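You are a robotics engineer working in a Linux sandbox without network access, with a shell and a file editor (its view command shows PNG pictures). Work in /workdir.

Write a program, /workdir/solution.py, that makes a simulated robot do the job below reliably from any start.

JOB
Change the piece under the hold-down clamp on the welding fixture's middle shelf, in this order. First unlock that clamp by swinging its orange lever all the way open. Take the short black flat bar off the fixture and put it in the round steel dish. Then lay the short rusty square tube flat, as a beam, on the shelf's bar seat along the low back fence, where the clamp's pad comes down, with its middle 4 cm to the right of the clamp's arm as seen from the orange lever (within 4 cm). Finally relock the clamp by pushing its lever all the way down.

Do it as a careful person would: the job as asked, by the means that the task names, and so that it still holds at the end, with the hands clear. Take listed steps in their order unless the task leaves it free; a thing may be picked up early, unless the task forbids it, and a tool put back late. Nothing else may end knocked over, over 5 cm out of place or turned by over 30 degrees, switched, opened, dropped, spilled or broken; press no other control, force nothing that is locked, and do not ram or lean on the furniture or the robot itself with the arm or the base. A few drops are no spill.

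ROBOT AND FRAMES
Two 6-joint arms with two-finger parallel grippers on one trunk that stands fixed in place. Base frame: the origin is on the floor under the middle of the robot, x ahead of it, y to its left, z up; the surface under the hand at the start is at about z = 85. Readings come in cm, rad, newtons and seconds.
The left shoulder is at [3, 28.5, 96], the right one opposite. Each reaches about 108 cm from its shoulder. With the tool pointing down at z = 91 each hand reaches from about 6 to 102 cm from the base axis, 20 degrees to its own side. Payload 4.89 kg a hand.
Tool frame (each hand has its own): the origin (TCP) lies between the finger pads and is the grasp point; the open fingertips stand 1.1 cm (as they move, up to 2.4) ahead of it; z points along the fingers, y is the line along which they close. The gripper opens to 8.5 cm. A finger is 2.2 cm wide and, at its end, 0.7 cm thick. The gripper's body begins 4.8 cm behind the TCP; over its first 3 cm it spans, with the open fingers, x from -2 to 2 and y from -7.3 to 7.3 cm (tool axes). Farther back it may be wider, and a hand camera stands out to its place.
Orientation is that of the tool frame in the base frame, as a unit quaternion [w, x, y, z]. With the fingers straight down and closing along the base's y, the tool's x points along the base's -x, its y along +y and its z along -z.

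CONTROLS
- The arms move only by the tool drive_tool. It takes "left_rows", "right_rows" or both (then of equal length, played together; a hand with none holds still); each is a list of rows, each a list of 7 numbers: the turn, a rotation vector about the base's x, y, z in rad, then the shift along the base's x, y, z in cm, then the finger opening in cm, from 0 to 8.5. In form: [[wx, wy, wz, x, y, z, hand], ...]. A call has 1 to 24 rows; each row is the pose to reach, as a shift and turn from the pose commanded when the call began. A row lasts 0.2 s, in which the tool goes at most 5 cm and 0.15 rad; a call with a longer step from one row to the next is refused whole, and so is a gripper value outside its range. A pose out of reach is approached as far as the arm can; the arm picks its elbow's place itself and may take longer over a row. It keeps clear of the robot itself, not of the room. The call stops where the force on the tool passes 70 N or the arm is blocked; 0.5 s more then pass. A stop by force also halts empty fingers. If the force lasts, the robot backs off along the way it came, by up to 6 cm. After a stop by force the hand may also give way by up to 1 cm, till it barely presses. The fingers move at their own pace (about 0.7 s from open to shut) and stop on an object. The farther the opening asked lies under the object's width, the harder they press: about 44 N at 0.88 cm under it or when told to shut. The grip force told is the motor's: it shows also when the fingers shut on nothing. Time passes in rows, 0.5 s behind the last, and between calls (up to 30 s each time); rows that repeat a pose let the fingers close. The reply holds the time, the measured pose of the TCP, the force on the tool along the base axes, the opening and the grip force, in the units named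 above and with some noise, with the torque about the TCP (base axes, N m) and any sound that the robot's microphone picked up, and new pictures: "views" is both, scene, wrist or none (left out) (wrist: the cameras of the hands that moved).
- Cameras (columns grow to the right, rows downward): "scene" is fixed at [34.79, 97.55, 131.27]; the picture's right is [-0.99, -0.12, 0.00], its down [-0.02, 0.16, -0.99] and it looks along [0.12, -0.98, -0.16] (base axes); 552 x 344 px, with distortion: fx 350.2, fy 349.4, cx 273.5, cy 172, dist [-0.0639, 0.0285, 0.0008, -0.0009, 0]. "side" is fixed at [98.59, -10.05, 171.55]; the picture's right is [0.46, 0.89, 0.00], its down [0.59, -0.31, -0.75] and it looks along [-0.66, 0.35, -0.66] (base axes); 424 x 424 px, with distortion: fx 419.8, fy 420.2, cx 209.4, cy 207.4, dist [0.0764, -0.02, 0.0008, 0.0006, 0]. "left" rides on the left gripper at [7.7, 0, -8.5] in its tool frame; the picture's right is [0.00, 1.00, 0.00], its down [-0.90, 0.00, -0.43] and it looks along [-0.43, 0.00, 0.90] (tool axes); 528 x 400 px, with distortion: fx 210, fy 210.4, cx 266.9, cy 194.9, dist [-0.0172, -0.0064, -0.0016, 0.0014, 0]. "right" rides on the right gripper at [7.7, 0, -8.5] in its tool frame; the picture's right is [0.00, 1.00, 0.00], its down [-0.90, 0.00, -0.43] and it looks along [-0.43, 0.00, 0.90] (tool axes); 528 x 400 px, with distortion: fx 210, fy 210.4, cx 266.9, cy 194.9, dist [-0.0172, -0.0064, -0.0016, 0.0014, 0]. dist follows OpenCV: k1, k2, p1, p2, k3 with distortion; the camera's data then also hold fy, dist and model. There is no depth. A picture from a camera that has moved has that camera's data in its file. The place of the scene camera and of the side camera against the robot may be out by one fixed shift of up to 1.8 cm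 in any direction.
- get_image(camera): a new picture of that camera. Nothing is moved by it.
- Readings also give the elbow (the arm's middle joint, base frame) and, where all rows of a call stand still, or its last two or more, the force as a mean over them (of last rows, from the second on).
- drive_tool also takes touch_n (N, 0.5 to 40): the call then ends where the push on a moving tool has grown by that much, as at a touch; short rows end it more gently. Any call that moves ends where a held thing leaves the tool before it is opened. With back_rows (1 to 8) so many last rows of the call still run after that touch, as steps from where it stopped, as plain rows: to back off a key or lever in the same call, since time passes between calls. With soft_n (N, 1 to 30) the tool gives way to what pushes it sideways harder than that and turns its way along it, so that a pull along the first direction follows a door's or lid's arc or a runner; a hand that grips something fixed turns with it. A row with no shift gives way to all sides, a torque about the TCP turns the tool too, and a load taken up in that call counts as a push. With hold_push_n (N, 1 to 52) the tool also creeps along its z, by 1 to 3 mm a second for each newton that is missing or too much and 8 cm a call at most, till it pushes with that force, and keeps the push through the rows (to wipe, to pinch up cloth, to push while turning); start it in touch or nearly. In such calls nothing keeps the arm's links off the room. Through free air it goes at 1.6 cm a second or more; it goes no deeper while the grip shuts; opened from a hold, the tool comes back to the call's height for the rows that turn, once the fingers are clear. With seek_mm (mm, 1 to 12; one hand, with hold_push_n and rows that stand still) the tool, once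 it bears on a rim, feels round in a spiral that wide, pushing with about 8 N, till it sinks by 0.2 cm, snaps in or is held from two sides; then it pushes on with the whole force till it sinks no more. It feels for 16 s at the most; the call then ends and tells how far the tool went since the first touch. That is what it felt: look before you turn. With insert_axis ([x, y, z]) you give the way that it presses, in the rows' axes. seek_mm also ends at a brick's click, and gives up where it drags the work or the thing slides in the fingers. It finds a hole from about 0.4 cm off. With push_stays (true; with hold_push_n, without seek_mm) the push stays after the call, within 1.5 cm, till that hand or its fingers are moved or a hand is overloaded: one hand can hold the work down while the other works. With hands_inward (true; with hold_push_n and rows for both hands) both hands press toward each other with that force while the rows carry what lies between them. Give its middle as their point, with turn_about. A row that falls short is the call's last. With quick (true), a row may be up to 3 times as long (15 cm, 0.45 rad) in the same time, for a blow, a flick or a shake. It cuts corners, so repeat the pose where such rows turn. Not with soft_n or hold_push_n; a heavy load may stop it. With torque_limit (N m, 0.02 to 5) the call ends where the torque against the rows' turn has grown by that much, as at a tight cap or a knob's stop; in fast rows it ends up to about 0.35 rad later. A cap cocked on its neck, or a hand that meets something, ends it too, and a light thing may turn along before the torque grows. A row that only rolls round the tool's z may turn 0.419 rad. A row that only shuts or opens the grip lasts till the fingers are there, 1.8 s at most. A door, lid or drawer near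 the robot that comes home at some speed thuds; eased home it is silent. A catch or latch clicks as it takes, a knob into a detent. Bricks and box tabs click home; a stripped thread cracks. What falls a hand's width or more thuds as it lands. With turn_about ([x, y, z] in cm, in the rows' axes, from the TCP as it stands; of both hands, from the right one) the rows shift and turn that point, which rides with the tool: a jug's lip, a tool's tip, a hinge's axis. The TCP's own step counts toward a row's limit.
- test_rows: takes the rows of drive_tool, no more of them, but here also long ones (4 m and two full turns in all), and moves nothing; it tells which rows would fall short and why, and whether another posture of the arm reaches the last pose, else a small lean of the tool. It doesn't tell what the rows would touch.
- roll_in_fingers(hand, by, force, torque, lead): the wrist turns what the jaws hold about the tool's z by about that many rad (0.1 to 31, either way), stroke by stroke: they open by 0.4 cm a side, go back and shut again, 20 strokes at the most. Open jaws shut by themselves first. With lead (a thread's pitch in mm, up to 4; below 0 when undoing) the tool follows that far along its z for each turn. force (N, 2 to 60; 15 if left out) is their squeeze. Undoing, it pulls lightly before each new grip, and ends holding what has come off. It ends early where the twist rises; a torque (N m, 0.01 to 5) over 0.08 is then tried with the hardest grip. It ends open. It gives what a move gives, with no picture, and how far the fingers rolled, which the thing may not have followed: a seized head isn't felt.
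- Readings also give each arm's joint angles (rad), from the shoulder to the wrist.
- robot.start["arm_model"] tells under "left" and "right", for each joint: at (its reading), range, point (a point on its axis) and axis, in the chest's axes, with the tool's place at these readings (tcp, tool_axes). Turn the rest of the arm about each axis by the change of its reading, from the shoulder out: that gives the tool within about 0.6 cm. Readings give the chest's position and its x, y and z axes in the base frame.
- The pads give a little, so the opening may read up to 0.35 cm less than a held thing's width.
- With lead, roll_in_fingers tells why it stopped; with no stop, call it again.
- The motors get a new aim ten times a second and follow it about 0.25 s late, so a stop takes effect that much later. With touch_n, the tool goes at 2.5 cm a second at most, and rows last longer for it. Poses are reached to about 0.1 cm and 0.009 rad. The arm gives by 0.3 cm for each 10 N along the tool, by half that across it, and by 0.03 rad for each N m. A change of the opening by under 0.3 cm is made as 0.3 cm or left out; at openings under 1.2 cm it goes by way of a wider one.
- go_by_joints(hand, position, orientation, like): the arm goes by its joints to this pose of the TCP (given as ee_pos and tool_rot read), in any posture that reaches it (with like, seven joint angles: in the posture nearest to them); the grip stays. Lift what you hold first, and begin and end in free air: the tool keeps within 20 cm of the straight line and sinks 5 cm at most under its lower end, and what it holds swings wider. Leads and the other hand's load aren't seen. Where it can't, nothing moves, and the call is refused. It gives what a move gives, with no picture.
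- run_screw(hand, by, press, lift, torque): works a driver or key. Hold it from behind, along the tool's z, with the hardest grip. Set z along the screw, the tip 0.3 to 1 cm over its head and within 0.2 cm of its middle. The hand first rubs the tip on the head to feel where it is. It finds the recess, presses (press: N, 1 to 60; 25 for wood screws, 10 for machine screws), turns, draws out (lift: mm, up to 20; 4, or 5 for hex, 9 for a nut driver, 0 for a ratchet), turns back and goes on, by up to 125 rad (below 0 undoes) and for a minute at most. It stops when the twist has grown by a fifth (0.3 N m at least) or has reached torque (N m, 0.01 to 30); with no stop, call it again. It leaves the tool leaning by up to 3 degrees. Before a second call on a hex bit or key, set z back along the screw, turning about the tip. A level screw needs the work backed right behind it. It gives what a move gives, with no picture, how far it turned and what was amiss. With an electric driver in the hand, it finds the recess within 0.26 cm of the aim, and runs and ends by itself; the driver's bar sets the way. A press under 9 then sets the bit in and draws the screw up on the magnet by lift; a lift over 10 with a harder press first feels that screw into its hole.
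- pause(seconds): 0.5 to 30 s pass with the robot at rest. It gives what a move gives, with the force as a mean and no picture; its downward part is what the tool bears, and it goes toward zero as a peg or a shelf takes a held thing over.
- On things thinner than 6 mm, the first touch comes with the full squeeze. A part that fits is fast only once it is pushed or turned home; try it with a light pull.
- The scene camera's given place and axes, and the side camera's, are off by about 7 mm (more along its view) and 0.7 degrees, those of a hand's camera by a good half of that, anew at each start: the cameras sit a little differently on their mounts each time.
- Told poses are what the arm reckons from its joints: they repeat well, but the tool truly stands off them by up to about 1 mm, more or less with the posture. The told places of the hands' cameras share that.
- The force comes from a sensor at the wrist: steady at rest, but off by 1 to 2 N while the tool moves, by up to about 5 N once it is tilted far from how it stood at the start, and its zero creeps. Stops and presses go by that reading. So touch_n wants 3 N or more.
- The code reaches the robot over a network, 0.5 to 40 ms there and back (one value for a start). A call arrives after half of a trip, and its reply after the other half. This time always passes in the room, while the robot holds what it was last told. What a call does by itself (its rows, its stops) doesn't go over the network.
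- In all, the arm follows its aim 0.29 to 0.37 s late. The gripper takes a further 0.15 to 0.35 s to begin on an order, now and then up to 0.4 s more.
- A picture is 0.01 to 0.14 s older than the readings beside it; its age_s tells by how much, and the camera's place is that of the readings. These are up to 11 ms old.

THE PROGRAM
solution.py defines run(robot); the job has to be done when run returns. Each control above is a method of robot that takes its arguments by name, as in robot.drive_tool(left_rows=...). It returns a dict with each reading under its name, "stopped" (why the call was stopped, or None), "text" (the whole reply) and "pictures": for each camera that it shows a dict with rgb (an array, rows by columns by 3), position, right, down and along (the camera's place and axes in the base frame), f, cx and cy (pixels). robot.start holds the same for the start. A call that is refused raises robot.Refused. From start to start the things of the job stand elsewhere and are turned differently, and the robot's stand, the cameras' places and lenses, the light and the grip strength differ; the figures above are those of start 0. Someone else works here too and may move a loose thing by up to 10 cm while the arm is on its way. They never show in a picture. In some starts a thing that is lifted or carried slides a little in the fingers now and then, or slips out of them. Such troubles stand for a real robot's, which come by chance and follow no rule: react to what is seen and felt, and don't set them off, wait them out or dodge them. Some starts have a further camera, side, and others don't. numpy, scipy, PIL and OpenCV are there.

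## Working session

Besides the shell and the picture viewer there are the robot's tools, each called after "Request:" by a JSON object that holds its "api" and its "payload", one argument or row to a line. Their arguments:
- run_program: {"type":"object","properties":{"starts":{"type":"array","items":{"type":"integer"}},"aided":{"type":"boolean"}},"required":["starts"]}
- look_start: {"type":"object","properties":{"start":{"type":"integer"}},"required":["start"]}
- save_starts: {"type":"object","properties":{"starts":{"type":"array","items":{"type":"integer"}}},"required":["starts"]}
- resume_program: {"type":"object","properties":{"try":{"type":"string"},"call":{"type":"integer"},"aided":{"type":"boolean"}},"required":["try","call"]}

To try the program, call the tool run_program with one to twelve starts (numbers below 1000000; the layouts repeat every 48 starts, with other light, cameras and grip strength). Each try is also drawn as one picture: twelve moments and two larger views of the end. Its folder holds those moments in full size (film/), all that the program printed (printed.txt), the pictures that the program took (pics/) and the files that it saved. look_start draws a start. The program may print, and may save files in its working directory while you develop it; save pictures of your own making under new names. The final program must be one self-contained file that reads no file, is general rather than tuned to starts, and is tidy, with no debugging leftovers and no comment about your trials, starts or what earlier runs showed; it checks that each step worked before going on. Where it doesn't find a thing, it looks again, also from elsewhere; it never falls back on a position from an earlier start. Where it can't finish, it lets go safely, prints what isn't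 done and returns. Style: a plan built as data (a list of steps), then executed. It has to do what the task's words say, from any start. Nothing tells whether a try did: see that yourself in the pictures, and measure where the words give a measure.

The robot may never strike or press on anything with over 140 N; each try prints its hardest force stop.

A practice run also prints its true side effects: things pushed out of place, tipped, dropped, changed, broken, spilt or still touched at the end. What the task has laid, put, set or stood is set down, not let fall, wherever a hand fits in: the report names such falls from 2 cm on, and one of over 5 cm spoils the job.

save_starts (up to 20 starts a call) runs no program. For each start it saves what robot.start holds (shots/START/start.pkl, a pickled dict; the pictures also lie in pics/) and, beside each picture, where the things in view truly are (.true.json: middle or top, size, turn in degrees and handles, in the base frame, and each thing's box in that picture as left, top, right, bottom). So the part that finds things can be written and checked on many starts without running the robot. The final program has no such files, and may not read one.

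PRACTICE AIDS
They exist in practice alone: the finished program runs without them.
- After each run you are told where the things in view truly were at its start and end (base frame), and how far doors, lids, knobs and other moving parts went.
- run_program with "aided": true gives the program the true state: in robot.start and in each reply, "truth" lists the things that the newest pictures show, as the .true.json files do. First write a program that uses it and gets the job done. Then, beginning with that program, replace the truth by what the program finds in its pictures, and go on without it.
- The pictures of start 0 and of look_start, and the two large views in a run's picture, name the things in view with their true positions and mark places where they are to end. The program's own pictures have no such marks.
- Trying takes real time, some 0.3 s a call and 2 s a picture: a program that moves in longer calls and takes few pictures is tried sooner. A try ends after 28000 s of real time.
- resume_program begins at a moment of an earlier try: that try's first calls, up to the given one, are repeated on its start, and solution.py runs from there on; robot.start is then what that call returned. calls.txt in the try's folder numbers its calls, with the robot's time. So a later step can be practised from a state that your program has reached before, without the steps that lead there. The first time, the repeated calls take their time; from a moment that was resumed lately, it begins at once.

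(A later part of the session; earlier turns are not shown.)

```bash
cd /workdir && sed -n 1,420p solution.py
```

```text
"""Change the piece under the hold-down clamp on the welding fixture's middle shelf.

The job is the list PLAN at the end of this file.  Lengths are in cm and angles in degrees,
joint angles excepted; a pose is a 4 x 4 matrix in the base frame.  The clamp's frame has its
origin on the lever's pivot, x along the clamp's arm, y to the left and z up.  A piece's frame
has its origin in the piece's middle and x along its length.
"""
import copy
import itertools
from collections import namedtuple
from contextlib import suppress

import cv2
import numpy as np
from scipy import ndimage
from scipy.optimize import least_squares
from scipy.spatial.distance import cdist
from scipy.spatial.transform import Rotation

# ------------------------------------------------------------------ the shapes of things

Piece = namedtuple("Piece", "name size pose")
BAR = Piece("flat bar", np.array([12.0, 3.2, 1.2]), None)
TUBE = Piece("square tube", np.array([12.0, 2.5, 2.5]), None)

TABLE_Z = 85.0
HOLE_PITCH, HOLE_RADIUS = 5.0, 0.8
DISH_RIM, DISH_HEIGHT, DISH_FLOOR = 7.4, 4.2, 6.4
DISH_SEAT_Z = 2.0       # the bar is longer than the floor is wide and bears on the wall this high up

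# In the clamp's frame.
TABLE_TOP, TABLE_FRONT, TABLE_RIGHT, TABLE_LEFT = -34.1, -30.0, -55.0, 45.0
PLATE_TOP, PLATE_FRONT = -32.9, 0.85
SHELF_TOP, SHELF_FRONT, SHELF_BACK, SHELF_RIGHT, SHELF_LEFT = -6.8, -5.55, 15.0, -8.15, 6.6
FENCE_FACE, FENCE_RIGHT, FENCE_LEFT, FENCE_TOP = 11.9, -4.7, 7.4, -1.75
HANDLE_MIDDLE, HANDLE_SIZE = np.array([-9.05, 0.0, -2.7]), np.array([6.6, 1.2, 2.0])
LEVER_SHUT, LEVER_OPEN = 0.0, 58.0
TUBE_OFFSET = -4.0

# Boxes as (x from, x to, y from, y to, z from, z to).
FIXTURE_BOXES = [
    (-200, 200, -200, 200, -60, TABLE_TOP),
    (PLATE_FRONT - 0.2, 19, -43.3, 47.3, TABLE_TOP, PLATE_TOP),
    *((x - 1.25, x + 1.25, y - 1.25, y + 1.25, PLATE_TOP, -30.1)                # pins in the base plate
      for x, y in ((2.7, -16.3), (12.7, -11.3), (2.7, 23.7), (12.7, 18.7))),
    (2.7, 15, -2.9, 9.2, PLATE_TOP, -31.1),                                   # flanges on it
    (7, 20, -42, -30, PLATE_TOP, -31), (6.5, 20, 38.5, 50, PLATE_TOP, -31),
    (SHELF_FRONT, SHELF_BACK, SHELF_RIGHT - 0.5, SHELF_LEFT, -7.8, SHELF_TOP),
    (FENCE_FACE, 12.5, FENCE_RIGHT - 0.8, FENCE_LEFT, SHELF_TOP, FENCE_TOP),
    (-4.7, 3.3, -1.6, 1.6, SHELF_TOP, 1.0),                                 # the clamp's body
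    (7, 12.5, -0.5, 5, TABLE_TOP, -7.8),                                    # the shelf's leg
    (-3.5, 23, -32.8, -20.2, -15.6, -14.2), (-3.9, 23, 20.5, 33.5, -15.6, -14.2),   # side shelves
    (8.5, 14, -29, -23.5, TABLE_TOP, -16), (8.5, 14, 25, 30.5, TABLE_TOP, -16),
    (9.5, 15, -40.5, -35, TABLE_TOP, 12), (9.5, 15, 40, 45.5, TABLE_TOP, 12),   # tall posts
    (7.5, 15, -50, -24, 11, 27), (7.5, 15, 26.5, 52, 11, 27),               # their heads
    (3.5, 8, -50, -24.5, 17, 22), (3, 8, 27, 52, 12.5, 22),                 # and clamps
    (-29, -15, -71, -57.5, TABLE_TOP, -27), (0, 45, -68, -53, TABLE_TOP, -28),  # spare stock
]
# What would pass for a piece's edge, or hide a piece: on the table and the base plate, and on the shelf.
LOW_CLUTTER = FIXTURE_BOXES[2:] + [(PLATE_FRONT - 0.3, PLATE_FRONT + 0.3, -43, 47, TABLE_TOP, PLATE_TOP)]
SHELF_CLUTTER = [
    *((SHELF_FRONT, SHELF_BACK, y - 0.2, y + 0.2, -7.6, SHELF_TOP) for y in (SHELF_RIGHT, SHELF_LEFT)),
    (SHELF_FRONT - 0.2, SHELF_FRONT + 0.2, SHELF_RIGHT, SHELF_LEFT, -7.6, SHELF_TOP),
    (-5.2, 3, -2.5, 2.5, SHELF_TOP, -6.4), (-4.7, 3.3, -1, 1, SHELF_TOP, 0),
]
SHUT_CLAMP_BOXES = [(-12.4, -4, -0.7, 0.7, -3.8, -1.0), (1, 11.8, -1.2, 1.2, -4.5, 1.5)]
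OPEN_CLAMP_BOXES = [(-10, -5.5, -0.7, 0.7, 4.5, 10), (-7.5, 0, -1.5, 1.5, -1, 5.5),
                    (-0.5, 4.5, -1.2, 1.2, -2, 9), (0, 7.5, -1.0, 1.0, 5, 9)]
MAST_BOXES = [(-12, 3, -5, 5, 60, 150), (-12, 10, -10, 10, 138, 162)]       # in the base frame


class Trouble(Exception):
    """Something did not go as meant; the step it happened in may be tried again."""


class NoWay(Trouble):
    """No free way was found for an arm, and it has not moved."""


# ------------------------------------------------------------------ poses

def shift(x=0.0, y=0.0, z=0.0):
    pose = np.eye(4)
    pose[:3, 3] = x, y, z
    return pose


def turn(axis, degrees):
    pose = np.eye(4)
    pose[:3, :3] = Rotation.from_euler(axis, degrees, degrees=True).as_matrix()
    return pose


def apply(pose, points):
    """Points (n x 3) carried by one pose or by a stack of poses."""
    return np.asarray(points, float) @ np.swapaxes(pose[..., :3, :3], -1, -2) + pose[..., None, :3, 3]


def relative(frame, pose):
    return np.linalg.inv(frame) @ pose


def heading(pose):
    return np.degrees(np.arctan2(pose[1, 0], pose[0, 0]))


def gap(first, second):
    """Distance and angle between two poses, or between two stacks of them."""
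    cosine = (np.sum(first[..., :3, :3] * second[..., :3, :3], axis=(-1, -2)) - 1) / 2
    return (np.linalg.norm(first[..., :3, 3] - second[..., :3, 3], axis=-1),
            np.degrees(np.arccos(np.clip(cosine, -1, 1))))


def between(first, second, shares):
    """Poses on the straight way from one pose to another."""
    shares = np.asarray(shares, float)[:, None]
    spin = Rotation.from_matrix(second[:3, :3] @ first[:3, :3].T).as_rotvec()
    poses = np.tile(np.eye(4), (len(shares), 1, 1))
    poses[:, :3, :3] = Rotation.from_rotvec(shares * spin).as_matrix() @ first[:3, :3]
    poses[:, :3, 3] = first[:3, 3] + shares * (second[:3, 3] - first[:3, 3])
    return poses


def corners(piece):
    return apply(piece.pose, list(itertools.product(*zip(-piece.size / 2, piece.size / 2))))


def resting(piece, pose, floor):
    """The pose, raised or lowered until the piece's lowest corner is at the height floor."""
    return shift(z=floor - corners(piece._replace(pose=pose))[:, 2].min()) @ pose


DOWN = turn("y", 180)       # fingers down, the camera looking ahead along x


# ------------------------------------------------------------------ the arm

HOME = np.array([33.0, 48.0, 134.0])        # where the left hand waits; the right one opposite
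FINGER_HALF_WIDTH = 1.1
STANCE_WEIGHTS = np.array([1, 1, 1, 20, 20, 10])    # the way in cm for a unit step of each part of a stance


def finger_reach(opening):
    """How far the fingertips stand ahead of the TCP; they swing on links 5.7 cm long."""
    return np.sqrt(5.7 ** 2 - (opening / 2 - 0.55) ** 2) - 3.27


def hand_balls(opening, fingers=True):
    """Balls (x, y, z, radius in the tool frame) that cover the hand and its camera."""
    half, tip = opening / 2, finger_reach(opening)
    balls = [(0, 0, -10.5, 3.9), (0, 0, -13.5, 3.9), (0, 0, -6.5, 2.3), (8.3, 0, -9.6, 2.3),
             (5.3, 0, -11, 1.3), (-4.1, 0, -8.8, 1.3), (-4.1, 0, -10.6, 1.3)]
    for side in (-1, 1):
        balls += [(0, side * 2.6, -6.5, 2.0), (0, side * (4.2 + 0.3 * half), -6.3, 1.8)]
        if fingers:
            balls += [(0, side * (half + 1.5), tip - 5.0, 1.6)]
            balls += [(x, side * (half + 0.35), tip - z, 0.35)
                      for x in (-0.8, 0, 0.8) for z in (0.3, 1.1, 1.9, 2.7, 3.5)]
    return np.array(balls, float)


def piece_balls(piece):
    """Balls that cover a piece."""
    length, width, height = piece.size
    spots = [(x, y, 0) for x in np.linspace(-1, 1, 7) * (length - height) / 2
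             for y in {(width - height) / 2, (height - width) / 2}]
    return np.column_stack([apply(piece.pose, spots), np.full(len(spots), 0.65 * height)])


class Linkage:
    """One arm's kinematics, with the elbow up; the right arm is the left one's mirror image.

    A stance is the TCP's x, y and z with the wrist's pitch, bend and roll.  Between two stances
    the TCP goes straight and the wrist stays within its range.
    """

    SPARE_REACH, SPARE_TURN = 0.35, 0.1
    INNER_BALLS = 28        # the balls of the shoulder, the upper arm and the forearm come first

    def __init__(self, start, side):
        model = start["arm_model"][side]
        points, joints = np.array(model["point"]), [0, 1, 3, 4, 5, 6]
        across = np.array(model["axis"][1])

        def planar(first, second):
            return np.linalg.norm(np.cross(points[second] - points[first], across))

        self.sign = np.array([1.0, 1.0 if side == "left" else -1.0, 1.0])
        self.base = points[0] + start["chest position"]
        self.upper, self.fore = planar(1, 3), planar(3, 4)
        self.offset = abs((points[5] - points[0]) @ across)
        self.link = abs((points[6] - points[5]) @ model["axis"][5])
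        self.tool = abs((model["tcp"] - points[5]) @ model["axis"][6])
        self.limits = np.array(model["range"])[joints]
        self.limits[4] = np.radians([14, 166])      # clear of the wrist's singular postures

    def joints(self, poses, spare=1.0):
        """Joint angles for a stack of tool poses; NaN where they leave less than that much to spare."""
        x, z = poses[:, :3, 0] * self.sign, poses[:, :3, 2] * self.sign
        wrist = (poses[:, :3, 3] - self.base) * self.sign - self.tool * z
        with np.errstate(invalid="ignore"):
            out = np.sqrt(wrist[:, 0] ** 2 + wrist[:, 1] ** 2 - self.offset ** 2)
        swing = np.arctan2(wrist[:, 1], wrist[:, 0]) + np.arctan2(self.offset, out)
        cos, sin = np.cos(swing), np.sin(swing)
        pitch = np.arctan2(z[:, 0] * cos + z[:, 1] * sin, -z[:, 2])
        link = np.column_stack([cos * np.cos(pitch), sin * np.cos(pitch), np.sin(pitch)])
        out, up = out - self.link * np.cos(pitch), wrist[:, 2] - self.link * np.sin(pitch)
        span = np.hypot(out, up)
        elbow = np.arccos(np.clip((span ** 2 - self.upper ** 2 - self.fore ** 2)
                                  / (2 * self.upper * self.fore), -1, 1))
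        shoulder = np.arctan2(out, up) - np.arctan2(self.fore * np.sin(elbow),
                                                    self.upper + self.fore * np.cos(elbow))
        angles = np.column_stack([
            -swing, shoulder, elbow, pitch + shoulder + elbow,
            np.arccos(np.clip(z[:, 0] * sin - z[:, 1] * cos, -1, 1)),
            np.arctan2(np.sum(np.cross(link, x) * z, axis=1), -np.sum(link * x, axis=1))])
        left = np.minimum(angles - self.limits[:, 0], self.limits[:, 1] - angles).min(axis=1) / self.SPARE_TURN
        left = np.minimum(left, (self.upper + self.fore - span) / self.SPARE_REACH)
        angles[~(np.minimum(left, (out + self.link * np.cos(pitch)) / 12) > spare)] = np.nan
        return angles

    def stances(self, poses):
        angles = self.joints(poses, -np.inf)
        return np.column_stack([poses[:, :3, 3], angles[:, 3] - angles[:, 1] - angles[:, 2], angles[:, 4:]])

    def poses(self, stances):
        x, y, _ = ((stances[:, :3] - self.base) * self.sign).T
        aside = (self.offset + self.tool * np.cos(stances[:, 4])) / np.hypot(x, y)
        swing = np.arctan2(y, x) + np.arcsin(np.clip(aside, -1, 1))
        poses = self.posture(np.column_stack([-swing, 0 * x, 0 * x, stances[:, 3:]]))[0]
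        poses[:, :3, 3] = stances[:, :3]
        return poses

    def posture(self, angles):
        """For a stack of joint angles: the tool poses, and balls that cover the links."""
        swing, shoulder, elbow, wrist_1, wrist_2, roll = (angles[:, [k]] for k in range(6))
        up = np.array([0.0, 0.0, 1.0])
        out = np.hstack([np.cos(swing), -np.sin(swing), 0 * swing])
        inward = np.cross(out, up)
        pitch = wrist_1 - shoulder - elbow
        link = np.cos(pitch) * out + np.sin(pitch) * up
        z = np.sin(wrist_2) * (np.sin(pitch) * out - np.cos(pitch) * up) + np.cos(wrist_2) * inward
        x = -np.cos(roll) * link + np.sin(roll) * np.cross(z, link)
        knee = self.upper * (np.sin(shoulder) * out + np.cos(shoulder) * up)
        end = knee + self.fore * (np.sin(shoulder + elbow) * out + np.cos(shoulder + elbow) * up)
        cuff = end + self.offset * inward
        wrist = cuff + self.link * link
        rods = [(0 * out, 13.8 * inward, 6.2, 3), (13.8 * inward, knee + 13.8 * inward, 5.3, 8),
                (knee + 14.7 * inward, knee + 2.7 * inward, 5.7, 3),
                (knee + 0.7 * inward, end + 0.7 * inward, 4.0, 14), (end, end + 2 * inward, 6.0, 2),
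                (end + 5 * inward, cuff, 4.2, 4), (cuff - link, wrist + link, 4.2, 5),
                (wrist - 2 * z, wrist + 8 * z, 4.2, 5)]
        rim = [end - 3.8 * inward + 4.5 * (np.cos(angle) * out + np.sin(angle) * up)      # of the forearm's drum
               for angle in np.radians(np.arange(0, 360, 22.5))]
        rods += [(spot, spot, 1.7, 1) for spot in rim]
        centres = np.stack([a + (b - a) * s for a, b, _, n in rods for s in np.linspace(0, 1, n)], axis=1)
        radii = np.concatenate([np.full(n, radius) for _, _, radius, n in rods])
        poses = np.tile(np.eye(4), (len(angles), 1, 1))
        poses[:, :3, 0], poses[:, :3, 2] = x * self.sign, z * self.sign
        poses[:, :3, 1] = np.cross(poses[:, :3, 2], poses[:, :3, 0])
        poses[:, :3, 3] = self.base + (wrist + self.tool * z) * self.sign
        return poses, self.base + centres * self.sign, radii


class Arm:
    """Drives one arm and keeps its readings."""

    def __init__(self, robot, side):
        self.robot, self.side = robot, side
        self.linkage = Linkage(robot.start, side)
        self.mount = np.eye(4)      # correction of the camera's pose, found by calibration
        self.table_tone = np.array([4.5, 0.06])     # how bright and how red the table is to that camera
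        self.load = None            # the piece held, with its pose in the tool frame
        self.home = shift(*HOME * self.linkage.sign) @ DOWN
        self.read(robot.start)
        self.aim, self.opening = self.pose, min(self.width, 8.5)

    def read(self, reply):
        w, x, y, z = reply[self.side + "_tool_rot"]
        self.pose = shift(*reply[self.side + "_ee_pos"])
        self.pose[:3, :3] = Rotation.from_quat([x, y, z, w]).as_matrix()
        self.width = reply[self.side + "_grip_width"]

    def play(self, poses, **options):
        """One call through the poses; tells why it was stopped, or None."""
        rows = [[*Rotation.from_matrix(pose[:3, :3] @ self.aim[:3, :3].T).as_rotvec().tolist(),
                 *(pose[:3, 3] - self.aim[:3, 3]).tolist(), float(self.opening)] for pose in poses]
        try:
            reply = self.robot.drive_tool(**{self.side + "_rows": rows}, **options)
        except self.robot.Refused as refusal:
            raise Trouble(f"a move was refused: {refusal}") from refusal
        self.read(reply)
        self.aim = self.pose if reply["stopped"] else poses[-1]
        return reply["stopped"]

    @staticmethod
    def effort(curve):
        """Shares of a curve of poses, and the way in cm up to each; a turn counts as way too."""
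        shares = np.linspace(0, 1, 41)
        poses = curve(shares)
        distance, angle = gap(poses[:-1], poses[1:])
        return shares, np.concatenate([[0], np.cumsum(np.maximum(distance, angle / 1.9) + 1e-6)])

    def sweep(self, curve, pace):
        """Through free air along curve(shares), easing in and out, at most pace cm a row."""
        shares, way = self.effort(curve)
        calls = int(way[-1] / pace // 15) + 1
        count = int(np.ceil(1.5 * way[-1] / pace / calls))
        time = np.arange(1, count + 1) / count
        for call in range(calls):
            poses = list(curve(np.interp((call + time * time * (3 - 2 * time)) / calls * way[-1], way, shares)))
            stopped = self.play(poses + poses[-1:])
            if stopped:
                raise Trouble(f"the {self.side} arm was held up: {stopped}")
        if gap(self.pose, self.aim)[0] > 0.25:
            self.play([self.aim] * 4)
        if gap(self.pose, self.aim)[0] > 1.0:
            self.aim = self.pose
            raise Trouble(f"the {self.side} arm fell short of its aim")

    def glide(self, target, pace=2.5):
        start = self.aim
        self.sweep(lambda shares: between(start, target, shares), pace)

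    def feel_along(self, curve, newtons, pace):
        """Along a short curve in one call, unless something is touched; tells whether it was."""
        count = int(np.clip(np.ceil(self.effort(curve)[1][-1] / pace), 2, 22))
        poses = list(curve(np.arange(1, count + 1) / count))
        return bool(self.play(poses + poses[-1:] * 2, touch_n=newtons))

    def feel(self, target, newtons=6.0, pace=0.5):
        start = self.aim
        return self.feel_along(lambda shares: between(start, target, shares), newtons, pace)

    def rub(self, step, newtons):
        """Presses down with a force, and keeps that up while it goes a level step (x, y)."""
        shares = np.clip(np.arange(-2, 22) / 20, 0, 1)
        self.play(between(self.aim, shift(*step) @ self.aim, shares),
                  hold_push_n=newtons, insert_axis=[0, 0, -1], touch_n=newtons + 15)

    def set_fingers(self, opening):
        widening, self.opening = opening > self.opening, opening
        self.play([self.aim])
        self.play([self.aim] * 3)
        if widening:        # on letting go the robot stays where it stands
            self.aim = self.pose

    def look(self):
        picture = self.robot.get_image(camera=self.side)["pictures"][self.side]
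        return View(picture, self)


# ------------------------------------------------------------------ keeping clear

def box_distance(points, boxes):
    """From each point to the nearest of the boxes; negative inside one."""
    boxes = np.asarray(boxes, np.float32).reshape(-1, 3, 2)
    points = points.astype(np.float32)[..., None, :]
    outside = np.maximum(boxes[..., 0] - points, points - boxes[..., 1])
    distance = np.linalg.norm(np.maximum(outside, 0), axis=-1) + np.minimum(outside.max(axis=-1), 0)
    return distance.min(axis=-1)


def ball_distance(points, balls):
    """From each point to the nearest of the balls."""
    distances = cdist(points.reshape(-1, 3), balls[:, :3]) - balls[:, 3]
    return distances.min(axis=1, initial=100.0).reshape(points.shape[:-1])


def grow_trees(ends, advance, lowest, rounds):
    """A way between two stances, from trees grown out of both until they meet; or None."""
    random = np.random.default_rng(0)
    trees = [[[end]] for end in ends]       # each tree is a list of the ways from its root

    def grow(tree, aim):
        way = tree[np.linalg.norm((np.array([way[-1] for way in tree]) - aim) * STANCE_WEIGHTS, axis=1).argmin()]
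        end = advance(way[-1], aim)
        if not np.allclose(end, way[-1]):
            way = way + [end]
            tree.append(way)
        return way

    for count in range(rounds):
        side = count % 2
        aim = ends[0] + random.uniform(size=2).repeat(3) * (ends[1] - ends[0])
        aim += random.normal(size=6) * min(5 + count / 10, 14) / STANCE_WEIGHTS
        aim[0] = max(aim[0], lowest)
        first = grow(trees[side], aim if count else ends[1])
        second = grow(trees[1 - side], first[-1])
        if np.allclose(first[-1], second[-1]):
            return (first + second[-2::-1])[::-1 if side else 1]
    return None


def shorten(way, advance):
    """Leaves out the corners of a way that can be spared, and draws the others in."""
    for share in (0.5, 0.5, 0.25):
        index = 1
        while index < len(way) - 1:
            before, corner, after = way[index - 1:index + 2]
            drawn_in = corner + share * ((before + after) / 2 - corner)
            if np.allclose(advance(before, after), after):
                del way[index]
                continue
            if np.allclose(advance(before, drawn_in), drawn_in) and np.allclose(advance(drawn_in, after), after):
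                way[index] = drawn_in
            index += 1
    return way


class Room:
    """What stands around the arms, and ways between it.  One arm works while the other is home."""

    MARGIN = 3.0
    SWING = 10.0        # how far a piece would reach down if it swung round between the fingers

    def __init__(self, arms):
        self.arms = arms
        self.clamp = None           # the clamp's frame
        self.lever = LEVER_SHUT     # the lever's angle; None while it is not known
```

```bash
cd /workdir && sed -n 420,880p solution.py
```

```text
        self.lever = LEVER_SHUT     # the lever's angle; None while it is not known
        self.dish = None            # the pose of the dish's foot
        self.pieces = {}            # the pieces that lie somewhere, by name

    def local(self, pose):
        return relative(self.clamp, pose)

    def on_shelf(self, pose):
        return self.local(pose)[2, 3] > SHELF_TOP - 3

    def in_dish(self, pose):
        return self.dish is not None and gap(pose, self.dish @ shift(z=DISH_SEAT_Z))[0] < 2.8

    def over_dish(self, pose):
        return self.dish is not None and np.hypot(*(pose - self.dish)[:2, 3]) < DISH_RIM

    def same_place(self, seen, piece, within=1.0):
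        """Whether what is seen is that piece where it lay; all of the dish counts as one place."""
        return seen is not None and seen.name == piece.name and (
            gap(seen.pose, piece.pose)[0] < within or self.in_dish(seen.pose) and self.in_dish(piece.pose))

    def clamp_boxes(self):
        return ((SHUT_CLAMP_BOXES if self.lever != LEVER_OPEN else [])
                + (OPEN_CLAMP_BOXES if self.lever != LEVER_SHUT else []))

    def boxes(self):
        return FIXTURE_BOXES + self.clamp_boxes()

    def fixture_distance(self, points, boxes=None):
        return box_distance(apply(np.linalg.inv(self.clamp), points), boxes or self.boxes())

    def loose_balls(self, skip=None):
        balls = [piece_balls(piece) for piece in self.pieces.values() if piece.name != skip]
        if self.dish is not None:
            ring = np.linspace(0, 2 * np.pi, 40, endpoint=False)
            for radius, height in ((DISH_FLOOR + 0.6, 1.2), (DISH_FLOOR + 0.8, 2.4), (DISH_RIM, DISH_HEIGHT - 0.4)):
                spots = np.column_stack([np.cos(ring), np.sin(ring), 0 * ring]) * radius + [0, 0, height]
                balls.append(np.column_stack([apply(self.dish, spots), np.full(len(ring), 0.5)]))
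        return np.vstack(balls + [np.empty((0, 4))])

    def waiting_balls(self, arm):
        """Balls round the other arm as it stands at home."""
        other = self.arms[arm is self.arms[0]]
        _, centres, radii = other.linkage.posture(other.linkage.joints(other.home[None]))
        hand = hand_balls(8.5)
        return np.column_stack([np.vstack([centres[0], apply(other.home, hand[:, :3])]),
                                np.concatenate([radii, hand[:, 3]]) + 2])

    def clearance(self, arm, angles, opening=None, load=None, fingers=True, skip=None, boxes=None):
        """For each set of joint angles the least free space round the arm; -100 if out of reach.

        A place counts as tight where the load, if it swung down, would sweep a loose thing along.
        """
        result, valid = np.full(len(angles), -100.0), ~np.isnan(angles).any(axis=1)
        if not valid.any():
            return result
        poses, links, link_radii = arm.linkage.posture(angles[valid])
        carried = hand_balls(max(arm.width, arm.opening) if opening is None else opening, fingers)
        if load is not None:
            carried = np.vstack([carried, piece_balls(load)])
        hand, inner = apply(poses, carried[:, :3]), Linkage.INNER_BALLS
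        own = np.linalg.norm(hand[:, :, None] - links[:, None, :inner], axis=-1) - link_radii[:inner]
        points, radii = np.hstack([links, hand])[:, 3:], np.concatenate([link_radii, carried[:, 3]])[3:]
        loose = self.loose_balls(skip)
        free = np.minimum(box_distance(points, MAST_BOXES),
                          ball_distance(points, np.vstack([loose, self.waiting_balls(arm)])))
        if self.clamp is not None:
            free = np.minimum(free, self.fixture_distance(points, boxes))
        free = np.minimum((free - radii).min(axis=1), (own.min(axis=2) - carried[:, 3]).min(axis=1) + 1.0)
        if load is not None:
            swung = np.maximum(apply(poses, piece_balls(load)[:, :3]) - (0, 0, self.SWING), (-np.inf, -np.inf, TABLE_Z))
            free = np.minimum(free, np.maximum(ball_distance(swung, loose).min(axis=1), 1.0))
        result[valid] = free
        return result

    def free_at(self, arm, poses, **hand):
        return self.clearance(arm, arm.linkage.joints(np.asarray(poses)), **hand)

    def free_along(self, arm, poses, **hand):
        """The least clearance on straight ways through the tool poses."""
        way = [poses[0][None]] + [between(a, b, np.linspace(0, 1, int(gap(a, b)[0] / 2.0) + 2)[1:])
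                                  for a, b in zip(poses, poses[1:])]
        angles = arm.linkage.joints(np.concatenate(way))
        if np.isnan(angles).any() or np.abs(np.diff(angles, axis=0)).max(initial=0) > 1.0:
            return -100.0
        return self.clearance(arm, angles, **hand).min()

    def route(self, arm, target):
        """The stances of a free way from where the arm is to the target, or None.

        A piece is carried no nearer to the table's edge than it is at either end of its way.
        """
        linkage, poses = arm.linkage, np.array([arm.aim, target])
        ends = linkage.stances(poses)
        at_ends = self.clearance(arm, linkage.joints(poses, -np.inf), load=arm.load)

        def advance(first, last):
            """The last free stance on the straight way between two."""
            way = np.linspace(first, last, int(np.linalg.norm((last - first) * STANCE_WEIGHTS) / 2.5) + 2)[1:]
            away = np.linalg.norm((way[:, None] - ends) * STANCE_WEIGHTS, axis=-1)
            needed = np.minimum(margin, (at_ends - 0.3 + 0.1 * np.maximum(away - 3, 0)).min(axis=1))
            angles = linkage.joints(linkage.poses(way), spare=0.3)
            for begin in range(0, len(way), 10):
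                free = self.clearance(arm, angles[begin:begin + 10], load=arm.load) > needed[begin:begin + 10]
                if not free.all():
                    return np.vstack([first, way])[begin + free.argmin()]
            return last

        if not at_ends[1] > 0:
            return None
        for margin, back, rounds in ((self.MARGIN, 0, 200), (self.MARGIN / 2, 0, 200), (self.MARGIN / 2, 15, 600)):
            way = grow_trees(ends, advance, ends[:, 0].min() - back if arm.load else 0, rounds)
            if way is not None:
                return shorten(way, advance)
        return None

    def travel(self, arm, target):
        """Moves the hand through free air to the target, once the other arm is home."""
        other = self.arms[arm is self.arms[0]]
        arm.aim = arm.pose
        way = self.route(arm, target)
        if way is None:
            raise NoWay(f"there is no free way for the {arm.side} arm")
        if target is not arm.home and gap(other.pose, other.home)[0] > 2:
            self.travel(other, other.home)
        for a, b in zip(way, way[1:]):
            arm.sweep(lambda shares: arm.linkage.poses(a + shares[:, None] * (b - a)), 3.0 if arm.load else 4.0)


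# ------------------------------------------------------------------ pictures

def finger_hulls(opening):
    """Corner points (tool frame) of convex shapes that cover what the hand's camera sees of the hand."""
    half, tip = opening / 2, finger_reach(opening)
    pad = [(1.1, half, tip), (1.1, half + 0.8, tip), (1.1, half, tip - 4.0), (1.1, half + 1.2, tip - 4.0)]
    links = [(1.4, half, tip - 3.7), (1.4, half + 2.0, tip - 3.7), (2.0, half + 1.4, tip - 4.6),
             (1.4, half + 4.0, tip - 5.4), (1.4, half + 4.0, -8.5), (2.0, 0.5, -6.4), (2.0, 0.5, -8.5)]
    body = [(3.0, 0.0, -6.0), (3.0, 2.0, -6.0), (3.8, 3.0, -8.5), (3.8, 0.0, -8.5)]
    return [np.array([(x * ahead, y * side, z) for x, y, z in shape for ahead in (-1, 1)])
            for shape in (pad, links, body) for side in (-1, 1)]


class View:
    """One picture, with its camera's pose and, for a hand's camera, the hand that took it."""

    def __init__(self, picture, arm=None):
        self.rgb = np.asarray(picture["rgb"], np.float32)
        self.told = shift(*picture["position"])
        axes = np.array([picture["right"], picture["down"], picture["along"]], float).T
        self.told[:3, :3] = Rotation.from_matrix(axes).as_matrix()
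        self.focus = np.array([picture["f"], picture.get("fy", picture["f"])], float)
        self.centre = np.array([picture["cx"], picture["cy"]], float)
        self.dist = np.array(picture.get("dist", np.zeros(5)), float)
        self.arm = arm
        self.shade = cv2.GaussianBlur(np.log(self.rgb + 20), (0, 0), 0.7)     # differences in it are contrasts
        self.slopes = np.dstack([np.gradient(self.shade, axis=axis) for axis in (1, 0)])
        self.tone = cv2.GaussianBlur(self.shade @ np.float32([[2, 6], [2, -3], [2, -3]]) / 6, (0, 0), 1.6)
        self.clear = np.pad(np.ones(np.subtract(self.rgb.shape[:2], 4), np.float32), 2)
        if arm is not None:
            self.tool = arm.pose
            for hull in finger_hulls(arm.width):
                self.clear[ndimage.binary_dilation(self.outline(apply(self.tool, hull)), iterations=2)] = 0

    @property
    def pose(self):
        return self.told if self.arm is None else self.told @ self.arm.mount

    def project(self, points):
        """The pixels (column, row) at which points appear."""
        pose = self.pose
        local = (np.asarray(points, float) - pose[:3, 3]) @ pose[:3, :3]
        depth = np.maximum(local[..., 2], 0.05)
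        x, y = local[..., 0] / depth, local[..., 1] / depth
        k1, k2, p1, p2, k3 = self.dist
        square = np.minimum(x * x + y * y, 3.0)
        gain = 1 + square * (k1 + square * (k2 + square * k3)) + 2 * (p1 * y + p2 * x).clip(-0.01, 0.01)
        return np.stack([x * gain + p2 * square, y * gain + p1 * square], axis=-1) * self.focus + self.centre

    def on_level(self, pixels, height):
        """The points at that height which the pixels show."""
        pose = self.pose
        flat = cv2.undistortPoints(((pixels - self.centre) / self.focus).reshape(-1, 1, 2), np.eye(3), self.dist)
        rays = np.column_stack([flat[:, 0], np.ones(len(flat))]) @ pose[:3, :3].T
        return pose[:3, 3] + rays * (height - pose[2, 3]) / rays[:, 2:]

    def outline(self, points):
        """The mask of the pixels that a convex body with these corners covers."""
        pixels = self.project(points).clip(-2000, 2000).astype(np.float32)
        hull = np.round(16 * cv2.convexHull(pixels)).astype(np.int32)
        return cv2.fillConvexPoly(np.zeros(self.rgb.shape[:2], np.uint8), hull, 1, shift=4).astype(bool)

    def without(self, frame, boxes):
        """This view with the pixels left out that boxes in a frame cover."""
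        view, camera = copy.copy(self), self.pose
        for box in boxes:
            points = apply(frame, list(itertools.product(*(np.linspace(*span, 9) for span in np.reshape(box, (3, 2))))))
            ahead = (points - camera[:3, 3]) @ camera[:3, 2] > 0.4 * np.linalg.norm(points - camera[:3, 3], axis=1)
            if ahead.any():
                view.clear = view.clear * ~self.outline(points[ahead])
        return view

    @staticmethod
    def sample(image, pixels):
        """An image's values at pixels; zero outside the picture."""
        flat = np.resize(pixels.astype(np.float32), (pixels.size // 2000 + 1, 1000, 2))
        values = cv2.remap(image, flat, None, cv2.INTER_LINEAR).reshape(-1, *image.shape[2:])
        return values[:pixels.size // 2].reshape(pixels.shape[:-1] + image.shape[2:])

    def plan(self, frame, xs, ys):
        """The picture's shade on a grid in a frame's xy plane, and where that can be seen."""
        pixels = self.project(apply(frame, np.stack(np.meshgrid(xs, ys, [0.0], indexing="ij"), axis=-1)[:, :, 0]))
        return self.sample(self.shade, pixels), self.sample(self.clear, pixels)

    def orange(self):
        """The mask of the pixels that have a lever handle's colour."""
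        red, green, blue = np.moveaxis(self.rgb, -1, 0)
        return (red > 2 * blue + 15) & (red > 1.5 * green) & (green > blue) & (red > 85) & (self.clear > 0)


# ------------------------------------------------------------------ finding the fixture

Blob = namedtuple("Blob", "view pixel match")


def handle_outline(view, clamp, angle=LEVER_SHUT):
    """The pixels that the orange handle covers; its edges are well rounded."""
    half = HANDLE_SIZE / 2
    points = [sign * (half - 0.4 * (1 - face)) for face in np.eye(3) for sign in itertools.product((-1, 1), repeat=3)]
    return view.outline(apply(clamp @ turn("y", angle) @ shift(*HANDLE_MIDDLE), points))


def overlap(first, second):
    return np.count_nonzero(first & second) / max(np.count_nonzero(first | second), 1)


def clamp_behind(view, pixel):
    """The clamp's frame if its shut handle is what shows at that pixel."""
    point = view.on_level(pixel[None], TABLE_Z - TABLE_TOP + HANDLE_MIDDLE[2])[0]
    return shift(*point - HANDLE_MIDDLE)


def handle_blobs(view):
    """The orange patches in a picture that have the shape of the shut handle."""
    labels, _ = ndimage.label(view.orange())
    blobs = []
    for label in np.flatnonzero(np.bincount(labels.ravel()) > 20)[1:]:
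        patch = labels == label
        pixel = np.argwhere(patch).mean(axis=0)[::-1]
        blobs.append(Blob(view, pixel, overlap(patch, handle_outline(view, clamp_behind(view, pixel)))))
    return [blob for blob in blobs if blob.match > 0.45]


def spot_clamp(views):
    """The clamp's frame, roughly, from where at least two pictures show its handle; or None."""
    blobs = [blob for view in views for blob in handle_blobs(view)]

    def errors(clamp, group):
        middle = apply(clamp, [HANDLE_MIDDLE])[0]
        return np.array([(blob.view.project(middle) - blob.pixel) / blob.view.focus for blob in group])

    guesses = [clamp_behind(blob.view, blob.pixel) for blob in blobs]
    groups = [[blob for blob, error in zip(blobs, errors(guess, blobs)) if np.hypot(*error) < 0.06]
              for guess in guesses]
    support = [sum(blob.match for blob in group) for group in groups]
    if max(support, default=0) < 1.45:
        return None
    best = np.argmax(support)
    fit = least_squares(lambda place: errors(shift(*place) @ guesses[best], groups[best]).ravel(), [0.0, 0.0])
    return shift(*fit.x) @ guesses[best]


def table_holes(view, clamp):
    """The pixels of the middles of the holes in the table's free front part."""
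    step = 0.125
    xs, ys = np.arange(TABLE_FRONT + 0.5, PLATE_FRONT - 1.5, step), np.arange(TABLE_RIGHT, TABLE_LEFT, step)
    table = clamp @ shift(z=TABLE_TOP)
    shade, seen = view.plan(table, xs, ys)
    along_x, along_y = np.gradient(shade.mean(axis=-1), step)
    lines = (along_x + 1j * along_y) ** 2 / (along_x ** 2 + along_y ** 2 + 0.3 ** 2)    # which way edges run
    offsets = np.add.outer(np.arange(-10, 11), 1j * np.arange(-10, 11)) * step
    ring = np.exp(2j * np.angle(offsets) - ((np.abs(offsets) - HOLE_RADIUS) / 0.15) ** 2)
    ring /= np.abs(ring).sum()
    roundness = cv2.filter2D(lines.real, -1, ring.real) + cv2.filter2D(lines.imag, -1, ring.imag)
    roundness *= ndimage.minimum_filter(seen, 21) > 0.99
    peaks = np.argwhere((roundness > 0.35) & (roundness == ndimage.maximum_filter(roundness, 21)))
    rows, columns = np.clip(peaks, 1, np.array(roundness.shape) - 2).T

    def summit(down, right):
        before, after = roundness[rows - down, columns - right], roundness[rows + down, columns + right]
        return step * (after - before) / (4 * roundness[rows, columns] - 2 * before - 2 * after + 1e-6)

    return view.project(apply(table, np.column_stack([xs[rows] + summit(1, 0), ys[columns] + summit(0, 1), 0 * rows])))


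def calibrate(views, clamp):
    """Corrects the mounts of the hands' cameras until the table's holes show on a true grid.

    Returns the clamp's frame, turned square to that grid.
    """
    arms = list({view.arm.side: view.arm for view in views}.values())
    holes = [table_holes(view, clamp) for view in views]
    if sum(len(pixels) for pixels in holes) < 60:
        raise Trouble("too few of the table's holes can be seen")
    points = np.vstack([view.on_level(pixels, TABLE_Z) for view, pixels in zip(views, holes) if len(pixels)])

    def phases(yaw):
        return np.exp(2j * np.pi * apply(turn("z", -yaw), points)[:, :2] / HOLE_PITCH).mean(axis=0)

    yaw = max(np.arange(-20, 20.1, 0.25), key=lambda yaw: np.abs(phases(yaw)).sum())
    grid = turn("z", yaw) @ shift(*np.angle(phases(yaw)) * HOLE_PITCH / (2 * np.pi), TABLE_Z)
    nodes = np.round(apply(np.linalg.inv(grid), points) / HOLE_PITCH) * HOLE_PITCH
    nodes = np.split(nodes, np.cumsum([len(pixels) for pixels in holes])[:-1])

    def errors(values):
        for arm, change in zip(arms, values[3:].reshape(-1, 6)):
            arm.mount = shift(*change[:3]) @ turn("xyz", change[3:])
        frame = grid @ shift(*values[:2]) @ turn("z", values[2])
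        return np.concatenate([(view.project(apply(frame, spots)) - pixels).ravel()
                               for view, spots, pixels in zip(views, nodes, holes)] + [0.3 * values[3:]])

    fit = least_squares(errors, np.zeros(3 + 6 * len(arms)), loss="cauchy", f_scale=0.4)
    if np.median(np.abs(errors(fit.x))) > 0.6:
        raise Trouble("the table's holes do not show on a grid")
    for arm in arms:
        arm.table_tone = np.median(np.vstack([
            view.sample(view.tone, view.project(apply(grid, spots + (2.5, 0, 0)))[None])[0]
            for view, spots in zip(views, nodes) if view.arm is arm and len(spots)] or [arm.table_tone]), axis=0)
    return shift(*clamp[:3, 3]) @ turn("z", yaw + fit.x[2])


# ------------------------------------------------------------------ fitting shapes to edges

FAINT_EDGE = 0.05       # a slope of a picture's shade, per pixel, that counts as half an edge
LEVEL = np.array([0.2, 0.2, 0, 0, 0, 2.0])      # the spread of the search for a thing on a known level


def stretches(*points):
    """A line through points, cut into stretches (n x 2 x 3) about 3 cm long."""
    cuts = [np.linspace(a, b, max(round(np.linalg.norm(np.subtract(b, a)) / 3), 1) + 1)
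            for a, b in zip(points, points[1:])]
    return np.array([line[index:index + 2] for line in cuts for index in range(len(line) - 1)])


def edge_strength(view, poses, lines):
    """For each pose and stretch: how clearly an edge runs there, and how well it can be seen, both up to 1."""
    ends = view.project(apply(poses, lines.reshape(-1, 3))).astype(np.float32).reshape(len(poses), -1, 2, 2)
    run = ends[:, :, 1:] - ends[:, :, :1]
    pixels = ends[:, :, :1] + np.linspace(0.08, 0.92, 8, dtype=np.float32)[:, None] * run
    length = np.linalg.norm(run, axis=-1, keepdims=True)
    slopes, seen = view.sample(view.slopes, pixels), view.sample(view.clear, pixels)
    across = (slopes[..., :3] * run[..., 1:] - slopes[..., 3:] * run[..., :1]) / (length + 1e-3)
    across *= (seen / (np.linalg.norm(slopes, axis=-1) + FAINT_EDGE))[..., None]
    return (np.linalg.norm(across.sum(axis=2), axis=-1) / (seen.sum(axis=2) + 1e-3),
            seen.mean(axis=2) * np.minimum(length[..., 0, 0] / 10, 1))


def match(views, poses, lines, weigh=lambda cameras: 1.0):
    """For each pose, how well the pictures bear out a shape's edges; weigh(cameras) tells which count."""
    if len(poses) > 2000:
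        return np.concatenate([match(views, part, lines, weigh) for part in np.array_split(poses, len(poses) // 1000)])
    total, count, least = np.zeros(len(poses)), 0.0, 1.0
    for view in views:
        strength, seen = edge_strength(view, poses, lines)
        weights = weigh(apply(np.linalg.inv(poses), view.pose[None, :3, 3])[:, 0]) * np.ones_like(seen)
        total += (strength * seen * weights).sum(axis=1)
        count += (seen * np.maximum(weights, 0)).sum(axis=1)
        least = np.maximum(least, 0.7 * np.maximum(weights, 0).sum(axis=1))
    return total / np.maximum(count, least)


def climb(score, pose, spread, frame=None):
    """The best-scoring pose near a given one, and its score.

    spread tells how far to look along and round the axes of frame (the base's, at the pose).
    """
    random = np.random.default_rng(0)
    frame = shift(*pose[:3, 3]) if frame is None else frame
    for scale in 0.75 ** np.arange(10):
        steps = np.vstack([np.zeros(6), random.normal(size=(30 * np.count_nonzero(spread), 6)) * spread * scale])
        nudges = np.tile(np.eye(4), (len(steps), 1, 1))
        nudges[:, :3, :3] = Rotation.from_rotvec(steps[:, 3:], degrees=True).as_matrix()
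        nudges[:, :3, 3] = steps[:, :3]
        poses = frame @ nudges @ relative(frame, pose)
        scores = score(poses)
        pose = poses[scores.argmax()]
    return pose, scores.max()


def lattice(frame, area, steps, yaws=(0,)):
    """Poses all over an area (x from, x to, y from, y to) of a frame's xy plane."""
    low, high = np.reshape(area, (2, 2)).T
    reach = np.linalg.norm(high - low) / 2
    grid = np.stack(np.meshgrid(*(np.arange(-reach, reach, step) for step in steps), [0.0]), axis=-1).reshape(-1, 3)
    stacks = []
    for yaw in yaws:
        points = apply(shift(*(low + high) / 2) @ turn("z", yaw), grid)
        points = points[((points[:, :2] > low) & (points[:, :2] < high)).all(axis=1)]
        stacks.append(np.tile(frame @ turn("z", yaw), (len(points), 1, 1)))
        stacks[-1][:, :3, 3] = apply(frame, points)
    return np.concatenate(stacks)


def best_apart(poses, scores, count):
    """The best-scoring poses, leaving out those close to a better one."""
    poses, chosen = poses[np.argsort(-scores)[:200 * count]], []
    while len(poses) and len(chosen) < count:
        chosen.append(poses[0])
        poses = poses[(gap(poses, poses[0])[0] > 1.0) | (np.abs(poses[:, :3, 0] @ poses[0, :3, 0]) < 0.985)]
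    return chosen


# ------------------------------------------------------------------ finding the loose things

TONES = {BAR.name: (-0.35, -0.052), TUBE.name: (-0.07, 0.066)}      # brightness and redness, against the table's
TONE_SPREAD = np.array([0.5, 0.025])        # shadows change the brightness much and the redness little
CLEAR, FAINT = 0.36, 0.21       # the score of a sighting that leaves no doubt, and the least that may be true

Sighting = namedtuple("Sighting", "score piece")


def box_edges(views, size):
    """The function that scores poses of a box by its edges, which must not run on past its ends."""
    lines, faces, worth = [], [], []
    for axis, signs in itertools.product(range(3), itertools.product((-1, 1), repeat=2)):
        face, way = np.insert(signs, axis, 0), np.eye(3)[axis]
        middle, half = face * size / 2, size[axis] / 2
        beyond = [(-half - 3, -half - 0.5, -0.5), (half + 0.5, half + 3, -0.5)]
        spans = [(-half, half, 1.5)] if axis else [(-half, half, 1.0), *beyond]
        for first, last, weight in spans:
            for line in stretches(middle + first * way, middle + last * way):
                lines.append(line)
                faces.append(face)
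                worth.append(weight)

    def weigh(cameras):
        facing = (cameras[:, None] * np.array(faces) > size / 2).sum(axis=-1)
        return np.array([0.0, 1.0, 0.6])[facing] * worth

    return lambda poses: match(views, poses, np.array(lines), weigh)


def likeness(views, poses, piece):
    """For each pose, how well the top face shows the piece's colour, up to 1."""
    length, width, height = piece.size
    spots = [(x * (length / 2 - 0.6), y * (width / 2 - 0.5), height / 2)
             for x in np.linspace(-1, 1, 9) for y in (-1, 1)]
    total, count = np.zeros(len(poses)), 0.0
    for view in views:
        pixels = view.project(apply(poses, spots))
        errors = (view.sample(view.tone, pixels) - view.arm.table_tone - TONES[piece.name]) / TONE_SPREAD
        seen = view.sample(view.clear, pixels)
        total, count = total + (seen * np.exp(-0.5 * (errors ** 2).sum(axis=-1))).sum(axis=1), count + seen.sum(axis=1)
    return (total / np.maximum(count, 0.7 * len(spots))) ** 0.75


def tipped(poses, size, clamp):
    """Level poses on the base plate, tipped down to the table where their middle is out over its edge."""
    edge = clamp @ shift(PLATE_FRONT, 0, PLATE_TOP)
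    local = relative(edge, poses)
    overhang = np.abs(local[:, 0, :2]) @ size[:2] / 2 - local[:, 0, 3]
    angles = np.arcsin((PLATE_TOP - TABLE_TOP) / np.maximum(overhang, 2.5)) * (local[:, 0, 3] < 0)
```

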